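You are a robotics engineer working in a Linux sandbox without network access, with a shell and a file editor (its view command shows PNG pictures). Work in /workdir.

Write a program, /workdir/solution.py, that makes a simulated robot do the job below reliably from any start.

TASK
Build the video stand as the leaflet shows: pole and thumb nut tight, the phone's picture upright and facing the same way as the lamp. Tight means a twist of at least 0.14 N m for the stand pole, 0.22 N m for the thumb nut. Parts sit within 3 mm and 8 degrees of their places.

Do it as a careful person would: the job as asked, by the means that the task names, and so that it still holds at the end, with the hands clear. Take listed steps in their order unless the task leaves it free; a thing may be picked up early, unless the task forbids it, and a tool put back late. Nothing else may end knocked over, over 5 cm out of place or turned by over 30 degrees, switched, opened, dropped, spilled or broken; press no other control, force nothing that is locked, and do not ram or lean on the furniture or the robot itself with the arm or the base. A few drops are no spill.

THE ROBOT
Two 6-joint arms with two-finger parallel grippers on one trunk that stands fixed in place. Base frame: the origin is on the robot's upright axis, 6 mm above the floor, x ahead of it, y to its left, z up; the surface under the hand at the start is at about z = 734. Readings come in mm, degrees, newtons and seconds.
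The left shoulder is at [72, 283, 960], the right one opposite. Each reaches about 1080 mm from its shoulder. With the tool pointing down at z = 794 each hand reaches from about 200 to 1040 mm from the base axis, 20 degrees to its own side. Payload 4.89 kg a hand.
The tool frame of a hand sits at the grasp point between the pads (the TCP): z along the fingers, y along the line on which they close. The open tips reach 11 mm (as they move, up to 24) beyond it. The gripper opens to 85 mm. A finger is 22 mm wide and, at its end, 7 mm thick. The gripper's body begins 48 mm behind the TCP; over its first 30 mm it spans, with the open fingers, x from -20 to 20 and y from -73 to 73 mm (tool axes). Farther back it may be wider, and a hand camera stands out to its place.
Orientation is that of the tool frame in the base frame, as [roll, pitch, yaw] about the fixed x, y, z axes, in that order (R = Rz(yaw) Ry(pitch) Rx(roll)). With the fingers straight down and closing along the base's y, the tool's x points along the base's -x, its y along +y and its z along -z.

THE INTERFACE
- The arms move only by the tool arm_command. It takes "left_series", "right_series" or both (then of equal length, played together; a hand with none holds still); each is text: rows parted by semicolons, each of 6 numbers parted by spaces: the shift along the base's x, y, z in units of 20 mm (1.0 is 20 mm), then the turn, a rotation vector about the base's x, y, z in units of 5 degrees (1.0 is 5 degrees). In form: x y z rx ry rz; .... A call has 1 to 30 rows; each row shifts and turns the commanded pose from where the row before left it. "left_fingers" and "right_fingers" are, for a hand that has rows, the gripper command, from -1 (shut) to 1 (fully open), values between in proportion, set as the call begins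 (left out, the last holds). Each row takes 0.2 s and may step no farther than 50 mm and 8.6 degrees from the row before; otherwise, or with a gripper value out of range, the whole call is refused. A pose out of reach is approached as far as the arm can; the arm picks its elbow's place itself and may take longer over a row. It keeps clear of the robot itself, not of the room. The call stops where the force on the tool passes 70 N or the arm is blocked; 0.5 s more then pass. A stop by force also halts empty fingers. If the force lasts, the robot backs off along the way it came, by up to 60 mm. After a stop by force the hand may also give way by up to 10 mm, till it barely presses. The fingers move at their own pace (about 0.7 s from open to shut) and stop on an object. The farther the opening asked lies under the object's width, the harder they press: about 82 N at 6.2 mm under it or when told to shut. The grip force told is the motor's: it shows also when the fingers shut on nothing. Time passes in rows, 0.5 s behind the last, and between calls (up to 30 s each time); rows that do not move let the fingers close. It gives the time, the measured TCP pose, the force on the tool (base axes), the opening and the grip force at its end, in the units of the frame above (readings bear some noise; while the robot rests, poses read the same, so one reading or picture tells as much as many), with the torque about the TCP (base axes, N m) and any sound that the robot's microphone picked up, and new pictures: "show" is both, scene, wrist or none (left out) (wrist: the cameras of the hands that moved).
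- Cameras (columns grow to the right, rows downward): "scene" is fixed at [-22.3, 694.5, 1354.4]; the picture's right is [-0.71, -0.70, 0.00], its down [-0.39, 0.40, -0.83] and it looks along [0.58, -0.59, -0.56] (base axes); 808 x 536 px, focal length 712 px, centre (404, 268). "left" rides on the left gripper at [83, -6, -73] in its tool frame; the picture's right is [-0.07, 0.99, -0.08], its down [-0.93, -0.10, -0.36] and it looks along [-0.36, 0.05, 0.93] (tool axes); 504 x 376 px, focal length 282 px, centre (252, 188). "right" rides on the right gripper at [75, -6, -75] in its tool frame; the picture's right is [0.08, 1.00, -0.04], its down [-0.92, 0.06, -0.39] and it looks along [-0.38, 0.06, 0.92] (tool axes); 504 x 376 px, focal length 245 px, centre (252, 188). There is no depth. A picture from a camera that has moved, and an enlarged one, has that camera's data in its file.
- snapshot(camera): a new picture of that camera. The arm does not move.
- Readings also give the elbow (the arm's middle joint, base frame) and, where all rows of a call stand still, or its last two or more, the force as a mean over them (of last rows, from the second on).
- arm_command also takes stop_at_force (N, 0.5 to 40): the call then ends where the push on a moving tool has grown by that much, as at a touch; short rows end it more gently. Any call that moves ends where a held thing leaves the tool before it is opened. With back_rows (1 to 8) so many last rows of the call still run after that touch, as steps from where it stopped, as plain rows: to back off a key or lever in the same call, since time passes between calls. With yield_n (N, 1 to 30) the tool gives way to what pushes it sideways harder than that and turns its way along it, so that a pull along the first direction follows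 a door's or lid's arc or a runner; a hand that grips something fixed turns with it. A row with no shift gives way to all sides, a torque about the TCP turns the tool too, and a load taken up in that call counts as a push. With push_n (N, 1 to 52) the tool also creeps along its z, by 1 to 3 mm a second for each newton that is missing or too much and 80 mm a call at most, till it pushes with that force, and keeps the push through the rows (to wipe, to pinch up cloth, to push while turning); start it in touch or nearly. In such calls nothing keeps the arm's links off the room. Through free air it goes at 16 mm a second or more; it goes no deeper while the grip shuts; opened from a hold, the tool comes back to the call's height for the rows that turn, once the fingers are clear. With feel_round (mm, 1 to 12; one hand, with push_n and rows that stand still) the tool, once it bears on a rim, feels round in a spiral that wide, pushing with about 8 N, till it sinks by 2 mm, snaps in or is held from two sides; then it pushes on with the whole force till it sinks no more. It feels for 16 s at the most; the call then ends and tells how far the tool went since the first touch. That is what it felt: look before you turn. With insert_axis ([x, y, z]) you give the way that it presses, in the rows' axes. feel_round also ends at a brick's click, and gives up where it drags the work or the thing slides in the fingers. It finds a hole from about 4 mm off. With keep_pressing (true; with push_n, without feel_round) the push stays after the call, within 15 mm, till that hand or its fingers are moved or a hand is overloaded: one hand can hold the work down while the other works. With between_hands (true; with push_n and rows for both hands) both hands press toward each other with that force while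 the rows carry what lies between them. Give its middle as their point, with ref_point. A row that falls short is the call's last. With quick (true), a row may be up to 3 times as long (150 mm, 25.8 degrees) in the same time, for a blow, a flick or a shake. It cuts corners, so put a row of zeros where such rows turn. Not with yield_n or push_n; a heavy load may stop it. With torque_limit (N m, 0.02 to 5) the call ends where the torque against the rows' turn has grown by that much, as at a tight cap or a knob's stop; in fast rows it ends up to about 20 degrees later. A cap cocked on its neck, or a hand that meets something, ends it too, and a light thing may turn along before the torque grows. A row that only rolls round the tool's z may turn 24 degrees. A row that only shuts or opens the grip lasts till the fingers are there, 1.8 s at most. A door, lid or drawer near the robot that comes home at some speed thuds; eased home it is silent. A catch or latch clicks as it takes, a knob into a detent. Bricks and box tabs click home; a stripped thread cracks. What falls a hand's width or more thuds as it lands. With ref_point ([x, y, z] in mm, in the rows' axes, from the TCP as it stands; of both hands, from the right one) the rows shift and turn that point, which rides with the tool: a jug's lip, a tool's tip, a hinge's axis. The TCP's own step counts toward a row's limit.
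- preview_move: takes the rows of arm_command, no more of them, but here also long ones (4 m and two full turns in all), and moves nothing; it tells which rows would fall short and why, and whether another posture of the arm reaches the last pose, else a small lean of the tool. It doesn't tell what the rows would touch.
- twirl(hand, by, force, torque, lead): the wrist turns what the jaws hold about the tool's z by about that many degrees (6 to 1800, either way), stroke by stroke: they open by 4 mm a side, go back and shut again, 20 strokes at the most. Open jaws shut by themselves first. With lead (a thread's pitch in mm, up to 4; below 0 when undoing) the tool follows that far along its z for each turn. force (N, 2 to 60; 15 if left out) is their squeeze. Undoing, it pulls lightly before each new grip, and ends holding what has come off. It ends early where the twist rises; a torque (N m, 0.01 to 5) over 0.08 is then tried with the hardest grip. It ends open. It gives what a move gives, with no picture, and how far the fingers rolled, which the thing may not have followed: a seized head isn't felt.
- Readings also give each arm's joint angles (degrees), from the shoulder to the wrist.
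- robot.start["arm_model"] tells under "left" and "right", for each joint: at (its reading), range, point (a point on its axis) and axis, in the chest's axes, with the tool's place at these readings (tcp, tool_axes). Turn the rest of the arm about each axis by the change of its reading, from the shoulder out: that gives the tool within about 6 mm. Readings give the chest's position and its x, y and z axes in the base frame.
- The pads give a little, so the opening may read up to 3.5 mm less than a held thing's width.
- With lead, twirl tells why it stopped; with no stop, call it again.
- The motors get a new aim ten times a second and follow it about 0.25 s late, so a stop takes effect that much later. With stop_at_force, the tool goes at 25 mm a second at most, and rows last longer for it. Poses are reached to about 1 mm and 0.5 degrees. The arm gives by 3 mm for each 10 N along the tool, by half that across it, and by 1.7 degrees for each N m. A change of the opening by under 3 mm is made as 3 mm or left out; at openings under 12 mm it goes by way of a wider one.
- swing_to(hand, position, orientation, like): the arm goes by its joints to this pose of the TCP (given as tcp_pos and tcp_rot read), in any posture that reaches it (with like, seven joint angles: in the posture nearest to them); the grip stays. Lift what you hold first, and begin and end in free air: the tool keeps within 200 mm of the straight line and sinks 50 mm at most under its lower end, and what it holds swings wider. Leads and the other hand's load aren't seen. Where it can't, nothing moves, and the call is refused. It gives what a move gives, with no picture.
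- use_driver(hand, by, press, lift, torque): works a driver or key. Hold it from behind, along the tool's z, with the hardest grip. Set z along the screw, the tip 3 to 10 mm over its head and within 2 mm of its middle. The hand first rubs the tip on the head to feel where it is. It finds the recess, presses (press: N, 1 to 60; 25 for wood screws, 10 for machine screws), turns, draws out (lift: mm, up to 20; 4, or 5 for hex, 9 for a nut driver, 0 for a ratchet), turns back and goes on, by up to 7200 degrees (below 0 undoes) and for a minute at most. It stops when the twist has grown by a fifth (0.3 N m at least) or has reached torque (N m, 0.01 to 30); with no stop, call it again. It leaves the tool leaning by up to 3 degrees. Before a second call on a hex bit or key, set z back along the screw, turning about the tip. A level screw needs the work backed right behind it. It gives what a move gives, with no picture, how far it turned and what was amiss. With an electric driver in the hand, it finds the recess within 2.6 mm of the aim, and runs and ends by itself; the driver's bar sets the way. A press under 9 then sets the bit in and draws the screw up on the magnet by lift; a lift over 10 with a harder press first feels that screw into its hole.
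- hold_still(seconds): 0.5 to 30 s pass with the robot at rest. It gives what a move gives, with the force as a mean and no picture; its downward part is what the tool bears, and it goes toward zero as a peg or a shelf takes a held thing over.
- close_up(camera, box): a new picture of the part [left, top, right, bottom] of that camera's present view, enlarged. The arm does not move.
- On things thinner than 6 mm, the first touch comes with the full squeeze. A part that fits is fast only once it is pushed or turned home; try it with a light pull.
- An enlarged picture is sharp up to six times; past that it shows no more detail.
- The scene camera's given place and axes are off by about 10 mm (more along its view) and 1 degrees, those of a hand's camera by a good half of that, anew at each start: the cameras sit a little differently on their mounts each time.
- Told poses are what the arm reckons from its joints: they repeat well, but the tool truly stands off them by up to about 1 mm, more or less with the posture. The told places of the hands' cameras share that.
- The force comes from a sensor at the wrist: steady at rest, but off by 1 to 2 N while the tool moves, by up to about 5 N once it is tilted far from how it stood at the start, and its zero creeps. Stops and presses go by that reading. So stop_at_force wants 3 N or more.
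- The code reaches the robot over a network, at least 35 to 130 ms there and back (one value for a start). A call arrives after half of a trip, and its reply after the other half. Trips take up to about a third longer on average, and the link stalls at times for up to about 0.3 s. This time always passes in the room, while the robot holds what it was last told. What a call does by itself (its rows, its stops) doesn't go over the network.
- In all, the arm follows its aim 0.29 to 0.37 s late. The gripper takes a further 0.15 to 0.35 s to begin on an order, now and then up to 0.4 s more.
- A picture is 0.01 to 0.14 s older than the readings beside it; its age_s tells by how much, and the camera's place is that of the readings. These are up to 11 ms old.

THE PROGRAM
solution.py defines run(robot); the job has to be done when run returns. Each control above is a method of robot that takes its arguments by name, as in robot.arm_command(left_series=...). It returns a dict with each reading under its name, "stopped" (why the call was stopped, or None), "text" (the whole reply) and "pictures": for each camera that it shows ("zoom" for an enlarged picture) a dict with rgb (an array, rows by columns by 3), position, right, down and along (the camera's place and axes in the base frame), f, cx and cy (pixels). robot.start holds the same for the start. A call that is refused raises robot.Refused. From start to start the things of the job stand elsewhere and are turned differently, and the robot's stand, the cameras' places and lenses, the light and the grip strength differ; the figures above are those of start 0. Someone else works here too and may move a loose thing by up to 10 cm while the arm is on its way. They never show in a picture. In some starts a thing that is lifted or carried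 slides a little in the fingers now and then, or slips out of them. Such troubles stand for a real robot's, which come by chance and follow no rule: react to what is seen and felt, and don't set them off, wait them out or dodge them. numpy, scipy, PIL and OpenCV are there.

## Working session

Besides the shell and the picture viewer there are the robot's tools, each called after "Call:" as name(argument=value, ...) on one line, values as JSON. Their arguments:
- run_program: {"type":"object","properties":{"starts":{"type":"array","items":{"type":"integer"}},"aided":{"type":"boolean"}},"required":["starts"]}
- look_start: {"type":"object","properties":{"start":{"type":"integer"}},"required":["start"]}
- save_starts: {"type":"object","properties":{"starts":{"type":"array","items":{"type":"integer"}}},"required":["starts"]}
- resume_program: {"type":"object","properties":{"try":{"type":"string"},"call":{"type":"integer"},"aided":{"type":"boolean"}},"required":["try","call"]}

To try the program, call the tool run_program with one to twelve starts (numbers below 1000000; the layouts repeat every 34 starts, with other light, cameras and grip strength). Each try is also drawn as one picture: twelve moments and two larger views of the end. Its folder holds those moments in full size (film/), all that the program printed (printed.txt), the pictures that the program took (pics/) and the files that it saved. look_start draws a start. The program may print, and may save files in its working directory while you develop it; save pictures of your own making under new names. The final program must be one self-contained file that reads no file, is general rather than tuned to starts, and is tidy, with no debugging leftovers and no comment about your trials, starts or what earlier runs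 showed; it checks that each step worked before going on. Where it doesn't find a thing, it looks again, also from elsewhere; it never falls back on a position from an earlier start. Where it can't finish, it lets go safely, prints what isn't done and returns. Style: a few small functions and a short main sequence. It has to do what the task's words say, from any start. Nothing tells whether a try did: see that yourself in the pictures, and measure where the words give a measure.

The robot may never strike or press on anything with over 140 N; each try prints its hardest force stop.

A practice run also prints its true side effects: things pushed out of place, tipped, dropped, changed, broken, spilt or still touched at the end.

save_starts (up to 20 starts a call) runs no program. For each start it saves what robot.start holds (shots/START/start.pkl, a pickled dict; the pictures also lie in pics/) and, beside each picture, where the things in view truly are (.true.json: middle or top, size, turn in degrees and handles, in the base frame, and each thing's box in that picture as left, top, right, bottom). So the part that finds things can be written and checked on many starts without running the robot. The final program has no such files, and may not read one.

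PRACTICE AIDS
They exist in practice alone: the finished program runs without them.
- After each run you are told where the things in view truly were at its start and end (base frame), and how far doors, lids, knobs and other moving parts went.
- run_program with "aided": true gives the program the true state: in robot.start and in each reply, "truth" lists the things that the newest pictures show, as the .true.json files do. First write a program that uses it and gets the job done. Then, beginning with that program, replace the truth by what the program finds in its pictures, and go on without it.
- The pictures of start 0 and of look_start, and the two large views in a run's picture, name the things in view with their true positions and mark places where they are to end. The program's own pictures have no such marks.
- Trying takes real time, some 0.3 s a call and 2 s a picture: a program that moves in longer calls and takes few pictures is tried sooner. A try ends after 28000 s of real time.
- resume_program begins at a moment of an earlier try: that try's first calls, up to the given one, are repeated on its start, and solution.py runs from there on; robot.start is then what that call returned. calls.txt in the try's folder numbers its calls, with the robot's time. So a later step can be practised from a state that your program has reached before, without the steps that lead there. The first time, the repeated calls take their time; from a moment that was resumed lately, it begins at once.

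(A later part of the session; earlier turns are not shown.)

```bash
cd /workdir && cat src/b_parts.py src/c_arm.py
```

```text
# ---------------------------------------------------------------- the parts
# Each model has its origin under its middle or peg, z up and -y to the front. All of a set share one size factor.

DARK, PALE, BEIGE, BLUE, RED, YELLOW, GREEN, ANY = range(8)
ROUND = 15      # the step in which a round part's turn about its own axis is tried
BOARD_HALF, BOARD_TOP = np.array([330, 150]), 12
PEG = box(5.9, 5.9, (0, 11))
BAR_SOCKETS = (-105, 0), (105, 0), (0, -48)
BOARD_SOCKETS = (-268, 90), (-178, 90), (-228, 5), (168, 5), (230, 5)


@dataclass(frozen=True)
class Grip:
    point: tuple            # lies between the pads
    width: float
    yaws: tuple             # lines on which the fingers may close; 0 is the part's x
    depths: tuple           # how far the tips may reach past the point, best first
    squeeze: float = 8      # how far under the width the fingers are told to go
    roll: float = 0         # 90 where the fingers close along the part's z instead of its y


@dataclass(frozen=True)
class Kind:
    shape: Shape                # the colour of its first solid is what the search goes by
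    symmetry: int = 360         # the turn about z after which it looks the same
    rests: tuple = ((0, 0),)    # the tilts about x and y in which it lies still
    grips: tuple = ()
    depth: float = 0            # how far it sinks into or over its seat
    torque: float = 0           # the N m from which it is tight, if it has a thread
    twins: tuple = ()           # turns about its middle after which it looks much the same


def rounded(x, y, z, radius):
    """A plate in the x-z plane with round corners."""
    cuts = radius * (1 - np.sin(np.radians([0, 30, 60, 90])))
    return np.vstack([box(x - a, y, (z[0] + b, z[1] - b)) for a, b in zip(cuts, cuts[::-1])])


ALL_ROUND = tuple(range(0, 180, ROUND))
ON_ANY_SIDE = (0, 0), (90, 0), (180, 0)

BOARD = Kind(Shape(
    (BEIGE, box(*BOARD_HALF, (0, BOARD_TOP))), (ANY, rod((16, 12), (16, 24), at=(292, 5))),
    (ANY, box(23.5, 11.6, (12, 24), (232, -70))), (ANY, box(72.6, 11.8, (12, 26), (232, 94))),
    (ANY, box(36.5, 7, (12, 24), (168, -110))), *[(ANY, box(15.5, 15.5, (12, 23.5), at)) for at in BOARD_SOCKETS],
    *[(ANY, patch(7.3, 7.3, 23.5, at)) for at in BOARD_SOCKETS]))
BOARD_OUTLINE = Kind(Shape((BEIGE, np.r_[box(*BOARD_HALF, (5, 11.8)), box(*BOARD_HALF - 0.2, (5, 12))])))
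LEAFLET = Kind(Shape(
    (RED, spot(9.7, 0.04, (105.5, 45.4))), (YELLOW, spot(9.7, 0.04, (167.5, 45.4))), (DARK, spot(34.2, 0, (105.5, 45.4))),
    (ANY, box(210, (0, 297), (-2, 0)))), rests=((60, 0),))
FOOT = Kind(Shape(
    (DARK, rod((58, 2), (58, 12), (54, 16))), (ANY, rod((4, 16), (4, 26), (3, 28)))), ROUND)
POLE = Kind(Shape(
    (DARK, rod((13.1, 22), (13.1, 50))), (PALE, rod((13, 0), (13, 22))), (PALE, rod((13, 50), (13, 58), (12, 59))),
    (ANY, rod((4, 59), (4, 80), (3, 81)))), ROUND, ((0, 0), (90, 0)),
    (Grip((0, 0, 38), 26, ALL_ROUND, (12, 6, 2), squeeze=26),), depth=10, torque=0.14)
BAR = Kind(Shape(
    (DARK, rounded(123, (0, 12), (-16, 16), 6)[:, [0, 2, 1]]), (DARK, box(10, (-38, -16), (0, 12))),
    (ANY, box(10, (-58, -38), (0, 12))), (ANY, spot(4.2, 12)),
    *[(ANY, patch(half, half, 12, at)) for at in BAR_SOCKETS for half in (10, 7.2)]),
    grips=tuple(Grip((x, 0, 6), 32, (90,), (4,)) for x in (26, -26, 45, -45)), depth=22)
NUT = Kind(Shape(
    (RED, rod((15.9, 4), (15.9, 16))), (RED, rod((10, 0), (10, 4))), (ANY, spot(4.3, 16))), ROUND, (*ON_ANY_SIDE, (28, 0)),
    (Grip((0, 0, 10), 31, ALL_ROUND, (5, 3, 1), squeeze=31),), depth=10, torque=0.22, twins=(X * 180,))
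RISER = Kind(Shape(
    (BLUE, box(10, 10, (11, 39.5))), (BLUE, PEG), (ANY, patch(7.25, 7.25, 39.5))), 90, ON_ANY_SIDE,
    (Grip((0, 0, 28), 20, (0, 90), (10, 5, 1)),), depth=11)
CRADLE = Kind(Shape(
    (DARK, box(70.4, 8.55, (11, 31.6))), (DARK, PEG), (DARK, patch(67.8, 6, 31.6))), 180, (*ON_ANY_SIDE, (50, 0), (0, 9)),
    (*[Grip((x, 0, 21.3), 17.1, (90,), (7, 3)) for x in (0, 20, -20)],
     *[Grip((x, 0, 21.3), 20.6, (90,), (6, 2), roll=90) for x in (30, -30, 45, -45)]), depth=11)
HOLDER = Kind(Shape(
    (RED, rod((14, 14), (14, 35), (8, 11))), (RED, PEG), (ANY, spot(11.9, 35))), 90, (*ON_ANY_SIDE, (60, 0), (44, 44)),
    (Grip((0, 0, 25), 28, ALL_ROUND, (9, 5, 2)),), depth=11, twins=(Z * 22, Z * 45, Z * 68))
LAMP = Kind(Shape(
    (DARK, box(21, (6, 23.7), (14, 40))), (DARK, box(35, 6, (14, 60))), (DARK, box(35, (-13, 23.7), (11, 14))),
    (DARK, PEG), (DARK, patch(19.6, (7.4, 22.5), 40)), (PALE, box(29.3, (-6.02, -5.99), (17.5, 57.5))),
    *[(DARK, box(4, (-13, -10.5), (14, 60), (x, 0))) for x in (31, -31)],
    *[(DARK, box(1.7, (-10.5, -6), (14, 58), (x, 0))) for x in (33.3, -33.3)]),
    rests=((0, 0), (21, 0), (-31, 0), (93, 0), (-90, 0), (-131, 0), (180, 0), (0, 21), (0, -21), (0, 90), (0, -90)),
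    grips=(Grip((0, 0, 40), 70, (0,), (10, 5, 0)), Grip((0, 0, 52), 12, (90,), (9,)),
           *[Grip((x, 0, 35.5), 49, (90,), (8, 4), roll=90) for x in (20, -20)]), depth=11)
MICROPHONE = Kind(Shape(
    (DARK, rod((10, 1), (10, 44))), (PALE, rod((10, 44), (10, 62), (8, 65)))), ROUND, ON_ANY_SIDE,
    (Grip((0, 0, 48), 20, ALL_ROUND, (10, 5, 1)),), depth=18)
BATTERY = Kind(Shape(
    (GREEN, np.r_[box(17.7, 5, (50, 57)), box(16.7, 6, (50, 57)), box(16.7, 5, (50, 58))]),
    (ANY, np.r_[box(17.7, 5, (0, 50)), box(16.7, 6, (0, 50))])), 180, (*ON_ANY_SIDE, (0, 90)),
    (Grip((0, 0, 46), 35.4, (0,), (6, 2, -1.5)), Grip((0, 0, 46), 12, (90,), (8, -1.5))), depth=24)
DIFFUSER = Kind(Shape(
    (YELLOW, np.r_[box(31, 1.5, (3, 54)), box(28, 1.5, (0, 57))])), 180, ((0, 0), (90, 0)),
    (Grip((0, 0, 51), 3, (90,), (3,)), Grip((0, 0, 16), 62, (0,), (0.5,))), depth=44)
WINDSCREEN = Kind(Shape(
    (YELLOW, rod((16.5, 0), (16.5, 29), (13, 34), (6, 37)))), ROUND, (*ON_ANY_SIDE, (28, 0)),
    (Grip((0, 0, 25), 33, ALL_ROUND, (8, 4), squeeze=4),), depth=26)
PHONE = Kind(Shape(
    (GREEN, rounded(66, 4.2, (0, 64), 7)), (ANY, box(62, (-4.22, -4.19), (3, 61)))), 360, ((0, 0), (90, 0), (-90, 0)),
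    (Grip((0, 0, 50), 8.4, (90,), (10,), squeeze=5), *[Grip((x, 0, 32), 64, (90,), (2.5,), roll=90) for x in (40, -40)]),
    depth=14, twins=(Z * 180,))


@dataclass(eq=False)
class Thing:
    name: str
    kind: Kind
    parent: "Thing" = None      # what it is fitted to
    seat: tuple = None          # where its origin then lies on that
    play: int = 360             # the step of the turns about z in which it may sit there
    pose: np.ndarray = None     # None while its place is not known
    size: float = 1.0
    fitted: bool = False

    @property
    def shape(self):
        return self.kind.shape

    @property
    def frame(self):
        """Takes points of the model to the base frame."""
        return self.pose * (self.size, self.size, self.size, 1)

    @property
    def middle(self):
        return put(self.frame, self.shape.middle)

    def seats(self):
        """All poses in which it sits properly on its parent."""
        return [self.parent.pose @ pose(np.multiply(self.seat, self.size), Z * turn) for turn in range(0, 360, self.play)]


def kit():
    """The parts in the leaflet's order."""
    foot = Thing("stand foot", FOOT, fitted=True)
    pole = Thing("stand pole", POLE, foot, (0, 0, 18.2), ROUND)
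    bar = Thing("cross bar", BAR, pole, (0, 0, 59), ROUND)
    nut = Thing("thumb nut", NUT, pole, (0, 0, 71), ROUND)
    lamp_riser = Thing("lamp's riser", RISER, bar, (*BAR_SOCKETS[0], 1), 90)
    mic_riser = Thing("microphone's riser", RISER, bar, (*BAR_SOCKETS[1], 1), 90)
    cradle = Thing("phone cradle", CRADLE, bar, (*BAR_SOCKETS[2], 1), 180)
    holder = Thing("microphone holder", HOLDER, mic_riser, (0, 0, 28.5), 90)
    lamp = Thing("video lamp", LAMP, lamp_riser, (0, 0, 28.5))
    microphone = Thing("microphone", MICROPHONE, holder, (0, 0, 17), ROUND)
    diffuser = Thing("amber diffuser", DIFFUSER, lamp, (0, -8.3, 16), 180)
    battery = Thing("lamp battery", BATTERY, lamp, (0, 15, 16), 180)
    windscreen = Thing("windscreen", WINDSCREEN, microphone, (0, 0, 38.5), ROUND)
    phone = Thing("demo phone", PHONE, cradle, (0, 0, 17.6))
    return [foot, pole, bar, nut, lamp_riser, mic_riser, cradle, holder, lamp, microphone, diffuser, battery,
            windscreen, phone]


# ---------------------------------------------------------------- the arms

OPEN = 85
LINK_RADIUS = 62
PARKS = (330, 340, 1180), (330, 390, 1340), (640, 400, 1220)
GIVE = 0.3      # how far the arm gives for each newton along the tool


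def tip_reach(opening):
    """How far the finger tips reach beyond the TCP; they swing forward as they shut."""
    return np.sqrt(57 ** 2 - (opening / 2 - 5.2) ** 2) - 32.3


@lru_cache(maxsize=None)
def hand_shape(*openings):
    """The room that the hand takes, in the tool frame, as its fingers move between these openings."""
    def finger(opening):
        y, z = opening / 2, tip_reach(opening)
        return [np.r_[box(11, (y, y + 7), (z - 38, z - 3)), box(8, (y, y + 7), (z - 38, z))],
                box(8, (y + 7, y + 14), (z - 38, z - 5)),
                np.r_[box(20, (y + 1, y + 18), (z - 52, z - 36)), box(15, (y + 1, y + 34), (z - 58, z - 42)),
                      box(20, (y / 3, 57 + y / 2), (-90, -66))]]
    links = [np.vstack(corners) for corners in zip(*map(finger, openings))]
    body = [box(22, 44, (-100, -46)), rod((42, -310), (42, -96))[::4], box((-58, -30), 22, (-122, -76)),
            box((64, 106), 25, (-122, -74)), box((30, 80), 15, (-130, -102))]
    return Shape(*[(DARK, corners) for corners in links + [link * (1, -1, 1) for link in links] + body])


def camera_pose(picture):
    axes = np.array([picture["right"], picture["down"], picture["along"]]).T
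    return pose(picture["position"], Rotation.from_matrix(axes).as_rotvec(degrees=True))


class Arm:
    def __init__(self, robot, side):
        start = robot.start
        self.robot, self.side, self.sign = robot, side, 1 if side == "left" else -1
        self.model = {key: np.array(value, float) for key, value in start["arm_model"][side].items()}
        self.chest = pose(start["chest position"])
        self.aim = None             # the commanded pose, from which the next rows count
        self.load = None            # the thing in the fingers
        self.hold = None            # its pose in the tool frame
        self.grip = 0               # the opening at which the fingers met it
        self.source = None          # its pose at that time
        self.barred = []            # poses that it has turned out not to reach
        self.read(start)
        self.parks = [pose(np.multiply(place, (1, self.sign, 1)), Y * 180) for place in PARKS]
        self.parked_links = [self.links(joints) for joints in map(self.solve, self.parks) if joints is not None]
        self.mount = inv(self.tool) @ camera_pose(start["pictures"][side])
        self.focal = start["pictures"][side]["f"]
        self.mount_error = np.eye(4)
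        self.white = None           # the camera's colour cast

    @property
    def hand(self):
        return hand_shape(round(self.opening))

    @property
    def busy(self):
        return self.load is not None

    @property
    def eye(self):
        return (self.tool @ self.mount)[:3, 3]

    @property
    def roll(self):
        """The wrist's angle, counted about the tool's z."""
        return self.joints[6] * np.sign(self.model["axis"][6] @ self.model["tool_axes"][2])

    @property
    def bodies(self):
        """The hand and its load, each with its frame on the tool."""
        return [(self.hand, np.eye(4))] + ([(self.load.shape, inv(self.tool) @ self.load.frame)] if self.load else [])

    def read(self, reply):
        position, angles, joints, self.force, self.moment, self.opening = (reply[f"{self.side}_{key}"] for key in (
            "tcp_pos", "tcp_rot", "joint angles", "wrist_force", "moment", "opening"))
        self.tool = pose(position, Rotation.from_euler("xyz", angles, degrees=True).as_rotvec(degrees=True))
        self.joints = np.array(joints)
        if self.aim is None or reply["stopped"] or not self.near(self.aim):
            self.aim = self.tool
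        if self.load:
            self.load.pose = self.tool @ self.hold
            if self.opening < max(self.grip - 3.7, 0.4 * self.grip):
                lost, self.load = self.load, None
                raise Setback(f"the {lost.name} slipped out of the fingers")
        return reply

    def near(self, goal):
        return alike(self.tool, goal, 4, 2)

    def follow(self, poses, opening=None, **options):
        """Runs the tool through these poses, a row each; tells why it was stopped, if it was."""
        if opening is not None:
            options[f"{self.side}_fingers"] = float(np.clip(2 * opening / OPEN - 1, -1, 1))
        for first in range(0, len(poses), 30):
            part = poses[first:first + 30]
            rows = [np.r_[(b[:3, 3] - a[:3, 3]) / 20, turn_between(a, b) / 5] for a, b in zip([self.aim] + part, part)]
            series = "; ".join(" ".join(f"{value:.5f}" for value in row) for row in rows)
            self.aim = part[-1]
            reply = self.read(self.robot.arm_command(**{f"{self.side}_series": series}, **options))
            if self.aim is not part[-1] or "push_n" in options:
                self.aim = self.tool
                break
        return reply["stopped"]

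    def move(self, goal, step=45, **options):
        return self.follow(line(self.aim, goal, step) + [goal], **options)

    def reach(self, goal, **options):
        """Moves to the goal and, unless stopped, takes up what the joints' play leaves of the way."""
        for _ in range(0 if self.move(goal, **options) else 3):
            left = (goal - self.tool)[:3, 3]
            if alike(self.tool, goal, 10, 3) and norm(left * (1, 1, 0.3)) > 0.35:
                self.move(pose(0.8 * left) @ self.aim)

    def fingers(self, opening):
        return self.follow([self.aim], opening)

    def take(self, part, hold):
        self.load, self.hold, self.grip, self.source = part, hold, self.opening, part.pose

    def ease(self):
        """Takes off what is left of a downward push."""
        self.move(pose(Z * GIVE * self.force[2]) @ self.aim)
        self.aim = self.tool

    def forward(self, joints):
        """The tool's pose, and a point on each joint's axis with that axis."""
        frame, points, axes = self.chest, [], []
        for point, axis, angle in zip(self.model["point"], self.model["axis"], joints - self.model["at"]):
            points.append(put(frame, point))
            axes.append(frame[:3, :3] @ axis)
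            joint = pose(point, axis * angle)
            joint[:3, 3] -= joint[:3, :3] @ point
            frame = frame @ joint
        tool = frame @ pose(self.model["tcp"])
        tool[:3, :3] = tool[:3, :3] @ self.model["tool_axes"].T
        return tool, np.array(points), np.array(axes)

    def solve(self, goal, seed=None):
        """Joint angles that reach the goal in the arm's usual posture, well within their ranges, or None."""
        if seed is None and any(alike(goal, barred, 60, 12) for barred in self.barred):
            return None
        joints = np.array(self.model["at"] if seed is None else seed)
        for _ in range(25):
            tool, points, axes = self.forward(joints)
            error = np.r_[goal[:3, 3] - tool[:3, 3], 300 * cv2.Rodrigues(goal[:3, :3] @ tool[:3, :3].T)[0][:, 0]]
            if norm(error) < 1:
                if seed is None:
                    joints[6] = (joints[6] + 180) % 360 - 180
                low, high = self.model["range"].T
                within = ((joints > low + 7) & (joints < high - 7)) | (low == high)
                return joints if within.all() and 20 < joints[5] < 160 and joints[3] > 15 else None
            jacobian = np.r_[np.cross(axes, tool[:3, 3] - points).T, 300 * axes.T]
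            step = np.degrees(np.linalg.solve(jacobian.T @ jacobian + 10 * np.eye(7), jacobian.T @ error))
            joints += step * min(1, 30 / np.abs(step).max())
        return None

    def can_yield(self, other, tool, joints):
        """Whether this arm can be parked clear of the other one in that pose."""
        return any(min(other.hand.gap(put(inv(tool), balls)).min(), cdist(other.links(joints), balls).min() - LINK_RADIUS)
                   > LINK_RADIUS + 18 for balls in self.parked_links)

    def links(self, joints):
        """Centres of balls that cover the arm from the shoulder to the wrist."""
        _, points, axes = self.forward(joints)
        shoulder, elbow, wrist, knuckle = points[[1, 3, 4, 5]]
        beside = elbow + axes[1] * ((shoulder - elbow) @ axes[1])
        chain = [shoulder, beside, elbow, wrist, knuckle, points[6] + axes[6] * ((knuckle - points[6]) @ axes[6])]
        return np.vstack([np.linspace(a, b, int(norm(b - a) / 45) + 2) for a, b in zip(chain, chain[1:])])
```

```bash
cd /workdir && cat src/e_bench.py src/f_search.py
```

```text
# ---------------------------------------------------------------- moving about and looking

TABLE_ABOUT = 734
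DETOURS = (0, 0), (0, 50), (60, 0), (0, 110), (130, 0), (0, 190), (70, 140), (0, 280), (180, 180)     # back and up
CAMERA_SLANT = 25       # between a camera's axis and its tool's


def vantages(arm, target, bearings, slants, distances):
    """Tool poses from which the camera looks at the target along a bearing, slanted from the plumb line."""
    camera = arm.mount @ arm.mount_error
    for distance, slant, bearing, side in product(distances, slants, bearings, (1, -1)):
        tool = pose(turn=Z * (bearing + 90 - 90 * side)) @ pose(turn=Y * (180 + CAMERA_SLANT - side * slant))
        yield pose(target - put(tool @ camera, distance * Z)) @ tool


class Space:
    """The free room among the table, some things and, if given, the other arm."""

    def __init__(self, bench, things, other=None):
        self.bench = bench
        bodies = [(thing.shape, thing.frame) for thing in things] + ([(other.hand, other.tool)] if other else [])
        points = np.vstack([put(frame, shape.cloud) for shape, frame in bodies])
        self.points = points[bench.height(points) > 1]
        self.tree = KDTree(self.points)
        self.balls = other.links(other.joints) if other else np.zeros((1, 3))

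    def beside(self, shape, frame):
        """The least gap between a body and anything that stands on the table."""
        near = self.points[self.tree.query_ball_point(put(frame, shape.middle), shape.radius + 30)]
        return min(shape.gap(put(inv(frame), near)).min(initial=99), shape.gap(put(inv(frame), self.balls)).min() - LINK_RADIUS)

    def under(self, shape, frame):
        return self.bench.height(put(frame, shape.corners)).min()

    def round_hand(self, arm, tool):
        return min(gap(shape, tool @ frame) for shape, frame in arm.bodies for gap in (self.beside, self.under))

    def round_links(self, arm, joints):
        """The least gap round the arm's links, which also keep to the robot's front and the board's surroundings."""
        balls = arm.links(joints)
        gaps = [self.tree.query(balls, distance_upper_bound=200)[0], self.bench.height(balls),
                cdist(balls, self.balls).min(1) - LINK_RADIUS,
                np.maximum(norm(balls[:, :2], axis=1) - 110, balls[:, 2] - arm.chest[2, 3] - 60)]
        if self.bench.board.pose is not None:
            local = put(inv(self.bench.board.pose), balls)
            gaps += [BOARD_HALF[0] + 380 - np.abs(local[:, 0]), BOARD_HALF[1] + 350 - local[:, 1]]
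        return np.min(gaps) - LINK_RADIUS


class Bench:
    """The robot and what it knows of the things before it."""

    def __init__(self, robot):
        self.robot = robot
        self.arms = [Arm(robot, "left"), Arm(robot, "right")]
        self.board, self.leaflet, self.parts = Thing("work board", BOARD), Thing("leaflet", LEAFLET), kit()

    def other(self, arm):
        return self.arms[arm is self.arms[0]]

    def things(self, *but):
        """The things whose places are known."""
        return [thing for thing in (self.board, self.leaflet, *self.parts) if thing.pose is not None and thing not in but]

    def stand(self, first):
        """All that is built so far, beginning with this part of it."""
        return [first] + [part for part in self.parts if part.fitted and part is not first]

    def height(self, points):
        """How high each point is over the board or the table."""
        if self.board.pose is None:
            return points[..., 2] - TABLE_ABOUT - BOARD_TOP
        local = put(inv(self.board.frame), points)
        return (local[..., 2] - BOARD_TOP * (np.abs(local[..., :2]) < BOARD_HALF - 0.5).all(-1)) * self.board.size

    def ground(self, points):
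        """The places on the board or the table right under the points."""
        return points - self.height(points)[..., None] * Z

    def route(self, arm, goal, other=None):
        """Poses that take the hand to the goal, round whatever is in the way, or None."""
        end = arm.solve(goal)
        if end is None:
            return None
        space = Space(self, self.things(arm.load), other)
        ends = [(tool, space.round_hand(arm, tool)) for tool in (arm.aim, goal)]
        if ends[1][1] < 2 or space.round_links(arm, end) < 15:
            return None

        def wanted(tool):
            return min(25, *(room - 2 + max(0, norm((tool - at)[:3, 3]) - 80) / 5 for at, room in ends))

        def free(stations, least=-np.inf):
            return all(space.round_hand(arm, tool) >= max(least, wanted(tool))
                       for a, b in pairwise(stations) for tool in line(a, b, 25))

        def ways_out(tool, joints):
            outs = [pose(Z * up) @ tool @ pose(-Z * back) for back, up in DETOURS]
            return [(rank, out, arm.solve(out, joints) if rank else joints) for rank, out in enumerate(outs) if free([tool, out])]
        pairs = sorted(product(ways_out(arm.aim, arm.joints), ways_out(goal, end)), key=lambda pair: pair[0][0] + pair[1][0])
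        for least, ((_, rise, first), (_, sink, last)) in product((12, 2), pairs):
            if first is not None and last is not None:
                swing = np.linspace(first, last, int(np.abs(last - first).max() / 3) + 2)
                stations = [rise, *(arm.forward(joints)[0] for joints in swing[1:-1]), sink]
                if all(space.round_links(arm, joints) > 15 for joints in swing[:0:-3]) and free([rise] + stations, least):
                    return line(arm.aim, rise) + in_rows(stations) + line(sink, goal)
        return None

    def travel(self, arm, goals):
        """Takes the hand to the first of the goals that it can get to; an idle arm makes way for it."""
        other = self.other(arm)
        for goal in goals:
            route = self.route(arm, goal, other)
            if not route and not other.busy and self.route(arm, goal):
                route = first_of(self.park(other, [place]) and self.route(arm, goal, other) for place in other.parks)
            if route:
                arm.follow(route)
                self.settle()
                if arm.near(goal):
                    return True
                arm.barred.append(goal)
        return False

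    def go(self, arm, goal):
        if not self.travel(arm, [goal]):
            self.get_clear(arm)
            if not self.travel(arm, [goal]):
                arm.barred.append(goal)
                raise Setback(f"the {arm.side} hand found no way to its goal")

    def get_clear(self, arm):
        """Feels its way up into free air, sideways first if something is above the hand or its load."""
        space = Space(self, self.things(arm.load), self.other(arm))

        def way(shift):
            return [pose(shift) @ arm.aim, pose(shift + 100 * Z) @ arm.aim]

        def worth(shift):
            rooms = [space.round_hand(arm, tool) for a, b in pairwise([arm.aim, *way(shift)]) for tool in line(a, b, 15)]
            return min(15, *rooms) + np.clip(rooms, 0, 25).mean() / 10 - norm(shift) / 100
        shifts = [put(pose(turn=Z * bearing), X * length) for length in (50, 100, 160) for bearing in range(0, 360, 30)]
        for tool in way(max([0 * X, *shifts], key=worth)):
            if arm.move(tool, step=5, stop_at_force=6):
                break

    def set_fingers(self, arm, opening):
        """Sets the empty hand's opening, rising first where it lacks the room."""
        if abs(opening - arm.opening) > 2:
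            if Space(self, self.things(), self.other(arm)).beside(hand_shape(opening), arm.tool) < 2:
                self.park(arm)
            arm.fingers(opening)

    def park(self, arm, places=None):
        route = first_of(self.route(arm, place, self.other(arm)) for place in places or arm.parks)
        if route and not arm.near(route[-1]):
            arm.follow(route + route[-1:])
        return bool(route)

    def settle(self):
        reply = self.robot.hold_still(seconds=0.5)
        for arm in self.arms:
            arm.read(reply)

    def picture(self, arm, centre, half):
        corners = np.r_[centre - half, centre + half].clip(0, np.tile(PICTURE, 2))
        return self.robot.close_up(camera=arm.side, box=corners.tolist())["pictures"]["zoom"]

    def wide_view(self, arm, distance):
        """All that the camera sees, in four enlarged tiles."""
        tiles = [[self.picture(arm, PICTURE * (x, y) / 4, PICTURE / 4) for y in (1, 3)] for x in (1, 3)]
        image = joined(*(joined(upper["rgb"], lower["rgb"]).swapaxes(0, 1) for upper, lower in tiles)).swapaxes(0, 1)
        if arm.white is None:
            arm.white = colour_cast(image)
        return View(arm, tiles[0][0], image, distance, [(each.hand, each.tool) for each in self.arms])

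    def close_view(self, arm, target, span):
        """An enlarged picture of so many mm round the target."""
        local = put(inv(arm.tool @ arm.mount @ arm.mount_error), target)
        half = np.clip(span / local[2] * arm.focal / PICTURE[1], 1 / 6, 1) * PICTURE / 2
        picture = self.picture(arm, np.clip(local[:2] / local[2] * arm.focal + PICTURE / 2, half, PICTURE - half), half)
        return View(arm, picture, picture["rgb"], local[2], [(each.hand, each.tool) for each in self.arms])


# ---------------------------------------------------------------- finding things

LIKELY = 0.25       # the least likeness at which a thing counts as seen
WORK_AREA = (-480, -220), (480, 290)
ROUNDS = (8, 6, 4, 3, 2, 1.5)


def find_board(bench):
    """A first pose of the board, from the beige that the cameras see from high up; gives the views that this took."""
    xs, ys = np.mgrid[100:1000:3, -600:600:3]
    plane, views = np.dstack([xs, ys, np.full(xs.shape, TABLE_ABOUT + BOARD_TOP)]), []
    for ahead, aside in (580, 180), (430, 220), (700, 300):
        for arm in bench.arms:
            target = np.array([ahead, aside * arm.sign, TABLE_ABOUT])
            bench.travel(arm, vantages(arm, target, (0,), (5, 15), (560, 500, 450)))
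            views.append(bench.wide_view(arm, 500))
        beige = sum(view.sample(BEIGE, view.project(plane)).astype(int) for view in views) > 0
        labels = ndimage.label(ndimage.binary_opening(beige, iterations=3))[0]
        sizes = np.bincount(labels[labels > 0], minlength=1)
        centre, sides, yaw = cv2.minAreaRect(plane[sizes[labels] > sizes.max() / 5][:, :2].astype(np.float32))
        if np.allclose(sorted(sides, reverse=True), 2 * BOARD_HALF, rtol=0.2):
            yaw = (yaw + 90 * (sides[0] < sides[1])) % 180 - 180
            bench.board.pose, bench.board.size = pose((*centre, TABLE_ABOUT), Z * yaw), max(sides) / 2 / BOARD_HALF[0]
            return views
    raise Setback("the work board is nowhere to be seen")


def sweep(bench, bearings):
    """Wide views of each half of the board and the table round it."""
    views = []
    for arm in bench.arms:
        bench.park(bench.other(arm))
        target, distance = put(bench.board.pose, np.array([-200 * arm.sign, 15, 0])), 1.5 * arm.focal
        for bearing in np.multiply(bearings, -arm.sign) + heading(bench.board.pose) + 90:
            if bench.travel(arm, vantages(arm, target, (bearing,), (27, 18, 9), (distance, distance + 50))):
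                views.append(bench.wide_view(arm, distance))
    return views


def calibrate(bench, views):
    """Finds the board, the size of the set and how the cameras truly sit on the hands."""
    outline = replace(bench.board, kind=BOARD_OUTLINE)
    fit([[outline]], views, [], (30, 24, 18, 12, 8), calibrate=True)
    bench.board = replace(outline, kind=BOARD)
    fit([[bench.board]], views, [], (8, 6, 6, 4, 4, 3, 2, 1.5), calibrate=True)
    for part in bench.parts:
        part.size = bench.board.size


def grid_over(bench, low, high):
    """Points over a stretch of the table, given by two corners in the board's frame."""
    points = np.moveaxis(np.mgrid[low[0]:high[0]:3, low[1]:high[1]:3, 0:1], 0, -1)
    return bench.ground(put(bench.board.pose, points)) + np.arange(3, 72, 3)[:, None] * Z


def settled(bench, guess, views):
    """The guess fitted to the pictures, in its tilt unless another is clearly better, with its likeness."""
    free, others = replace(guess), bench.things()
    return best_first([(fit([[guess]], views, others, ROUNDS, level=[guess])[0], guess),
                       (fit([[free]], views, others, ROUNDS[:3] + ROUNDS)[0] - 0.04, free)])[0]


def rough_match(bench, thing, blob, views):
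    """The quick score of the thing in the blob, with the best guesses at its pose and the views that show it."""
    middle = blob.mean(0)
    views = [view for view in views if view.shows(middle[None], [])[0]]
    views = sorted(views, key=lambda view: norm(view.eye - middle) / view.focal)[:5]
    places = thinned(np.unique(bench.ground(blob).round(), axis=0), 500)
    ranked = best_first(guess for tilt in thing.kind.rests for guess in guesses(thing, tilt, views, places))
    return ranked[0][0] / (len(views) + 1), [guess for score, guess in ranked[:4] if score > 0], views


def match(bench, guess, views):
    """The guess fitted to the views, with its likeness; that is less if it floats or is sunk in."""
    score, thing = settled(bench, guess, views)
    return score * (1 - 0.3 * ramp(abs(bench.height(put(thing.frame, thing.shape.corners)).min()), 4, 10)), thing


def search(bench, wanted, views, grid):
    """Gives a pose to each missing one of the wanted things that the views show, from the largest to the smallest."""
    wanted = [thing for thing in wanted if thing.pose is None]
    chosen = {colour: coloured(colour, views, grid) for colour in {thing.shape.colours[0] for thing in wanted}}
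    for thing in sorted(wanted, key=lambda thing: -thing.shape.radius):
        colour, length = thing.shape.colours[0], extent(thing.shape.hulls[0].points)
        large = [blob for blob in blobs(colour, views, grid, chosen[colour], bench.things()) if extent(blob) > 0.35 * length]
        rough = best_first(rough_match(bench, thing, blob, views) for blob in large[:12])
        found = [match(bench, guess, near) for _, guessed, near in rough[:3] for guess in guessed]
        thing.pose = best_first(found + [(LIKELY, thing)])[0][1].pose


def survey(bench):
    """Finds the board, the leaflet and the parts, looking again from elsewhere while any is missing."""
    views = find_board(bench) + sweep(bench, (0, 90, 180, -90))
    calibrate(bench, views)
    for bearings in (), (45, -45), (135, -135):
        views += sweep(bench, bearings) if bearings else []
        search(bench, [bench.leaflet], views, grid_over(bench, (-100, 170), (300, 380)))
        search(bench, bench.parts, views, grid_over(bench, *WORK_AREA))
        if all(thing.pose is not None for thing in (bench.leaflet, *bench.parts)):
            break
    fit([[thing] for thing in bench.things(bench.leaflet)], views, bench.things(), (3, 2, 1.5), True, level=bench.parts)


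def go_and_see(bench, arm, points, eyes, slants, distance):
    """Takes the hand's camera to where it sees most of the points, from another side than those eyes do."""
    middle, other = points.mean(0), bench.other(arm)
    bodies = [(thing.shape, thing.frame) for thing in bench.things()
              if thing.shape.gap(put(inv(thing.frame), points)).max() > 1] + [(other.hand, other.tool)]

    def good(tool):
        eye = (tool @ arm.mount)[:3, 3]
        return (all(45 < angle_between(eye - middle, taken - middle) < 140 for taken in eyes)
                and in_sight(points, eye, bodies).mean() > 0.55)
    bearings = np.multiply((-45, -15, -75, 15, -105, 45, -135, 90, 135, 180), arm.sign)
    bench.set_fingers(arm, OPEN)
    return bench.travel(arm, filter(good, vantages(arm, middle, bearings, slants, (distance, distance + 90))))


def close_views(bench, thing):
    """Two enlarged views of the thing from different sides, by the nearer hand if it can."""
    views, points, radius = [], put(thing.frame, thinned(thing.shape.cloud, 60)), thing.shape.radius
    for arm in sorted(bench.arms, key=lambda arm: -arm.sign * thing.middle[1]):
        while len(views) < 2 and not arm.busy and go_and_see(
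                bench, arm, points, [view.eye for view in views], (50, 30), 170 + radius):
            views.append(bench.close_view(arm, thing.middle, 2 * radius + 40))
    return views


def flipped(thing, turn):
    return replace(thing, pose=turned(thing.pose, thing.pose[:3, :3] @ turn, thing.middle))


def phone_marks(bench, phone, views):
    """The share of spots on the phone's faces that bear out its pose.

    Its picture has a warm sky over dark hills, and its green back has two lenses in an upper corner.
    """
    votes = []
    for view, x, y, z in product(views, (-52, -36, 36, 52), (-4.3, 4.3), (13.6, 50.4)):
        point, front, top = put(phone.frame, np.array([[x, y, z]])), y < 0, z > 32
        facing = unit(view.eye - point[0]) @ phone.pose[:3, 1] * np.sign(y) > 0.2
        if facing and view.shows(point, bench.things(bench.parts[-1]))[0]:
            column, row = view.project(point)[0].round().astype(int)
            red, green, _ = view.blurred(0.8)[row, column] + 20.0
            votes.append((view.colours[GREEN, row, column] < 0) == (front or (top and x < 0)))
            votes += [(red > 1.12 * green) == top] * front
    return sum(votes) / (len(votes) + 1)


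def sight(bench, thing):
    """Measures the thing's pose from near by and gives the views; where it isn't there, its place is forgotten."""
    views = close_views(bench, thing)
    score, best = best_first(settled(bench, flipped(thing, turn), views) for turn in (0 * Z, *thing.kind.twins))[0]
    if thing.kind is PHONE:
        best = max((flipped(best, axis * 180) for axis in (0 * Z, Z, X, Y)), key=lambda way: phone_marks(bench, way, views))
    thing.pose = best.pose if score > LIKELY else None
    return views


def locate(bench, thing):
    """Sights the thing; where it is no longer in its place, searches for it from ever new sides."""
    for attempt in range(4):
        if thing.pose is None:
            search(bench, [thing], sweep(bench, np.array([0, 100, -100]) + 30 * attempt), grid_over(bench, *WORK_AREA))
        if thing.pose is not None:
            views = sight(bench, thing)
            if thing.pose is not None:
                return views
    raise Setback(f"the {thing.name} is nowhere to be seen")


def locate_bar(bench, bar):
    """Measures the stand's place and turn by its bar; tells whether that is still about where it was."""
    views, axle = close_views(bench, bar), bar.pose[:3, 3]
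    spin = max(range(-80, 81, 2), key=lambda spin: sum(
        view.agreement(replace(bar, pose=turned(bar.pose, Z * spin, axle)), axle[None], axle) for view in views) - abs(spin) / 20)
    for part in bench.stand(bar):
        part.pose = turned(part.pose, Z * spin, axle)
    return fit([bench.stand(bar)], views, bench.things(), ROUNDS, level=[bar])[0] > LIKELY


def locate_stand(bench):
    """Measures where the foot is by now, with all that is fitted to it."""
    foot, pole, bar, *_ = bench.parts
    if bar.fitted and locate_bar(bench, bar):
        return
    locate(bench, foot)
    for part in bench.stand(foot)[:0:-1]:
        part.pose = pose((pole.seats()[0] - pole.pose)[:3, 3]) @ part.pose
    if bar.fitted:
        locate_bar(bench, bar)
```

```bash
cd /workdir && cat src/g_plan.py; grep -n "^def \|^class " src/a_geometry.py src/d_vision.py
```

```text
# ---------------------------------------------------------------- choosing a grip

APPROACH = 35       # the straight last stretch to a grip, and the first one away from it
MEETING = 500, 0, 1060      # where one hand passes a part to the other


@dataclass
class Plan:
    arm: Arm
    hold: np.ndarray        # the part's pose in the tool frame
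    target: np.ndarray      # the pose that the part is to get
    width: float
    squeeze: float
    cost: float

    @property
    def opening(self):
        return wide_enough(self.width)


def wide_enough(width):
    return min(round(width) + 10, OPEN)


def lean(tool):
    return angle_between(tool[:3, 2], -Z)


def holds(part, target, most_lean):
    """The ways to hold the part both as it lies and at the target, as (cost, grip, hold); the plainest first."""
    found = []
    for rank, grip in enumerate(part.kind.grips):
        for yaw, flip, pitch, depth in product(grip.yaws, (-90, 90), range(0, 360, 15), grip.depths):
            tool = (pose(np.multiply(grip.point, part.size), X * grip.roll) @ pose(turn=Z * (yaw + flip))
                    @ pose(turn=Y * pitch) @ pose(Z * (depth * part.size - tip_reach(grip.width * part.size))))
            taking, leaving = lean(part.pose @ tool), lean(target @ tool)
            if taking < 70 and leaving < most_lean:
                cost = (taking / 30) ** 2 + (leaving / 30) ** 2 + leaving / 30 + 0.5 * rank + 0.7 * grip.depths.index(depth)
                found.append((cost + 4 * abs((part.pose @ tool)[2, 1]), grip, inv(tool)))
    return sorted(found, key=lambda item: item[0])


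def strain(space, arm, hand, tool, lift):
    """The cost of working at this pose: it grows as the room shrinks and the arm twists, and is infinite where it can't."""
    stations = [tool, tool @ pose(-Z * APPROACH / 2), tool @ pose(-Z * APPROACH), pose(Z * lift) @ tool]
    room = space.beside(hand, tool) if space.under(hand, tool) > 0.8 else 0
    joints = arm.solve(tool) if room > 1 else None
    if joints is None or space.round_links(arm, joints) < 18:
        return np.inf
    room = min(room, *(space.beside(hand, station) for station in stations[1:]))
    for station in stations[2:]:
        there = arm.solve(station, joints) if room > 1 else None
        if there is None or not space.bench.other(arm).can_yield(arm, station, there):
            return np.inf
    return 12 / min(room, 12) - 1 + (joints[6] / 150) ** 4 + ((joints[5] - 90) / 60) ** 4 + ramp(-arm.sign * tool[1, 3], -100, 300)


def plans(bench, part, targets, most_lean, start=None):
    """The ways for one hand to take the part from the start to one of the targets, all tilted alike; the best first."""
    space, found, known = Space(bench, bench.things(part)), [], {}
    part = part if start is None else replace(part, pose=start)

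    def cost_at(arm, width, tool):
        key = arm.side, width, tuple((tool * (30, 30, 30, 1)).round().ravel())
        if key not in known:
            known[key] = strain(space, arm, hand_shape(round(width), wide_enough(width)), tool, part.kind.depth + 15)
        return known[key]
    for plain, grip, hold in holds(part, targets[0], most_lean):
        while found and found[0].cost <= plain:
            yield found.pop(0)
        width = grip.width * part.size
        if hand_shape(round(width) + 4).gap(put(hold, part.shape.cloud * part.size)).min() < 0:
            continue
        for arm, target in product(bench.arms, targets):
            cost = plain + cost_at(arm, width, part.pose @ inv(hold))
            if cost < np.inf:
                cost += cost_at(arm, width, target @ inv(hold))
            if cost < np.inf:
                found.append(Plan(arm, hold, target, width, grip.squeeze, cost + norm(turn_between(part.pose, target)) / 900))
        found.sort(key=lambda plan: plan.cost)
    yield from found


def direct_plan(bench, part, seats, start=None):
    """The best way to take the part straight to a seat, or None; what has a thread is held along its axis."""
    return next(plans(bench, part, seats, 3 if part.kind.torque else 50, start), None)


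def free_places(bench, part, attitude):
    """Poses for the part, tilted as given, at a few roomy places on the board."""
    places = put(bench.board.frame, np.mgrid[-280:281:20, -100:101:20, BOARD_TOP:BOARD_TOP + 1].reshape(3, -1).T)
    room = KDTree(Space(bench, bench.things()).points[:, :2]).query(places[:, :2])[0] - part.shape.radius
    worth = room.clip(max=50) - norm(places[:, :2] - (540, part.middle[1] / 2), axis=1) / 12
    chosen = []
    for place in places[np.argsort(-worth)]:
        if len(chosen) < 3 and all(norm(place - other) > 80 for other in chosen):
            chosen.append(place)
    corners = put(attitude, part.shape.corners * part.size)
    underside = np.r_[corners[:, :2].mean(0), corners[:, 2].min()]
    return [pose(place, Z * turn) @ pose(-underside) @ attitude for place in chosen for turn in range(0, 360, 45)]


def moving_plan(bench, part, attitude):
    """A way to set the part down at a roomy place, tilted as given and turned otherwise than it is, or None."""
    targets = [place for place in free_places(bench, part, attitude) if norm(turn_between(part.pose, place)) > 60]
    return next(plans(bench, part, targets, 70), None)


def staging_plan(bench, part, seats, attitude):
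    """A way to set the part down, tilted as given, where it can then be taken straight to a seat, or None."""
    ways = islice(plans(bench, part, free_places(bench, part, attitude), 70), 60)
    firsts = {id(plan.target): plan for plan in reversed(list(ways))}
    return next((plan for plan in sorted(firsts.values(), key=lambda plan: plan.cost)[:6]
                 if direct_plan(bench, part, seats, plan.target)), None)


def share_part(first, second):
    """Whether two hands can hold the part together, and either can come or go meanwhile."""
    a, b = (hand_shape(round(plan.width), plan.opening) for plan in (first, second))
    between = first.hold @ inv(second.hold)
    return first.arm is not second.arm and between[2, 2] < 0.3 and all(
        a.gap(put(pose(Z * leaving) @ between @ pose(-Z * coming), b.cloud)).min() > 4
        for leaving, coming in [(0, 0), (APPROACH, 0), (0, APPROACH)])


def relay_plans(bench, part, seats):
    """A way for one hand to hold the part out, and one for the other to take it from there to a seat, or None."""
    takings = islice(plans(bench, part, [part.pose], 50), 40)
    leavings = [plan for seat in seats[:2] for plan in islice(plans(bench, part, [seat], 3 if part.kind.torque else 20, seat), 20)]
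    space = Space(bench, bench.things(part))
    for first, second in sorted(product(takings, leavings), key=lambda pair: pair[0].cost + pair[1].cost):
        if share_part(first, second):
            a, b = first.hold[2, :3], second.hold[2, :3]
            even = Rotation.align_vectors([Y * first.arm.sign, -Z], [b - a, a + b + 1e-3])[0].as_rotvec(degrees=True)
            for roll in 0, -25, 25:
                meeting = pose(MEETING, Y * roll) @ pose(turn=even) @ pose(-part.shape.middle)
                if all(strain(space, plan.arm, hand_shape(plan.opening), meeting @ inv(plan.hold) @ pose(-Z * back), 0) < 7
                       for plan in (first, second) for back in (0, APPROACH)):
                    return replace(first, target=meeting), second
    return None


def roomiest(bench, bar):
    """The bar's seats that leave the most room over the loose parts, with its front towards the robot if it may be."""
    loose = [(KDTree(put(thing.frame, thing.shape.cloud)[:, :2]), min(thing.shape.radius / 30, 2))
             for thing in bench.things(bench.board, bar) if not thing.fitted]
    outline = np.r_[bar.shape.cloud, CRADLE.shape.cloud + (*BAR_SOCKETS[2], 0)][::9] * bar.size

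    def crowding(seat):
        return norm(turn_between(seat, bench.board.pose)) / 300 + sum(
            weight * ramp(tree.query(put(seat, outline)[:, :2])[0].min(), 60, 0) ** 2 for tree, weight in loose)
    return sorted(bar.seats(), key=crowding)[:2]
src/a_geometry.py:21:class Setback(Exception):
src/a_geometry.py:30:def pose(shift=(0, 0, 0), turn=(0, 0, 0)):
src/a_geometry.py:37:def put(frame, points):
src/a_geometry.py:41:def unit(vectors):
src/a_geometry.py:45:def turn_between(start, end):
src/a_geometry.py:50:def angle_between(a, b):
src/a_geometry.py:54:def alike(a, b, distance, angle):
src/a_geometry.py:58:def heading(frame):
src/a_geometry.py:62:def turned(frame, turn, pivot):
src/a_geometry.py:66:def line(start, end, step=45):
src/a_geometry.py:73:def in_rows(stations):
src/a_geometry.py:82:def best_first(scored):
src/a_geometry.py:86:def first_of(results):
src/a_geometry.py:90:def extent(points):
src/a_geometry.py:94:def thinned(items, most):
src/a_geometry.py:98:def box(x, y, z, at=(0, 0)):
src/a_geometry.py:104:def rod(*rings, at=(0, 0)):
src/a_geometry.py:110:def patch(x, y, z, at=(0, 0)):
src/a_geometry.py:114:def spot(radius, z, at=(0, 0)):
src/a_geometry.py:118:class Shape:
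src/d_vision.py:7:def ramp(value, low, high):
src/d_vision.py:11:def graded(shares):
src/d_vision.py:15:def colour_cast(image):
src/d_vision.py:24:def joined(first, second):
src/d_vision.py:30:def in_sight(points, eye, bodies):
src/d_vision.py:41:class View:
src/d_vision.py:176:def fit(groups, views, others, reaches, calibrate=False, level=()):
src/d_vision.py:225:def robust_step(jacobian, offsets, weights, stiffness, pull, reach):
src/d_vision.py:234:def likeness(group, views, others):
src/d_vision.py:247:def coloured(colour, views, grid):
src/d_vision.py:260:def blobs(colour, views, grid, chosen, others):
src/d_vision.py:268:def guesses(thing, tilt, views, places):
```

```bash
cd /workdir && grep -n "=====" runs/026_start1/printed.txt | head; grep -n "=====" runs/026_start0/printed.txt | head -20; grep -n "=====" runs/026_start21/printed.txt | head -20
```

```text
5:[  387| 131|c69] ===== stand pole
40:[  663| 139|c171] ===== cross bar
55:[  713| 142|c202] ===== thumb nut
5:[  390| 141|c69] ===== stand pole
52:[  673| 154|c185] ===== cross bar
76:[  790| 167|c284] ===== thumb nut
108:[ 1101| 176|c379] ===== lamp's riser
123:[ 1144| 178|c412] ===== microphone's riser
138:[ 1182| 181|c443] ===== phone cradle
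160:[ 1237| 185|c485] ===== microphone holder
175:[ 1292| 191|c519] ===== video lamp
200:[ 1381| 196|c573] ===== microphone
215:[ 1431| 198|c605] ===== amber diffuser
230:[ 1492| 201|c639] ===== lamp battery
245:[ 1546| 205|c670] ===== windscreen
275:[ 1884| 216|c736] ===== demo phone
294:[ 1972| 223|c785] ===== amber diffuser
299:[ 1981| 224|c791] ===== lamp battery
304:[ 1991| 225|c797] ===== windscreen
309:[ 2001| 226|c803] ===== demo phone
5:[  367| 118|c70] ===== stand pole
40:[  583| 125|c163] ===== cross bar
69:[  718| 139|c268] ===== thumb nut
93:[ 1015| 143|c355] ===== lamp's riser
108:[ 1061| 145|c387] ===== microphone's riser
130:[ 1121| 148|c433] ===== phone cradle
155:[ 1192| 154|c482] ===== microphone holder
170:[ 1244| 159|c515] ===== video lamp
185:[ 1294| 161|c546] ===== microphone
200:[ 1340| 164|c577] ===== amber diffuser
215:[ 1404| 166|c612] ===== lamp battery
230:[ 1452| 169|c640] ===== windscreen
```

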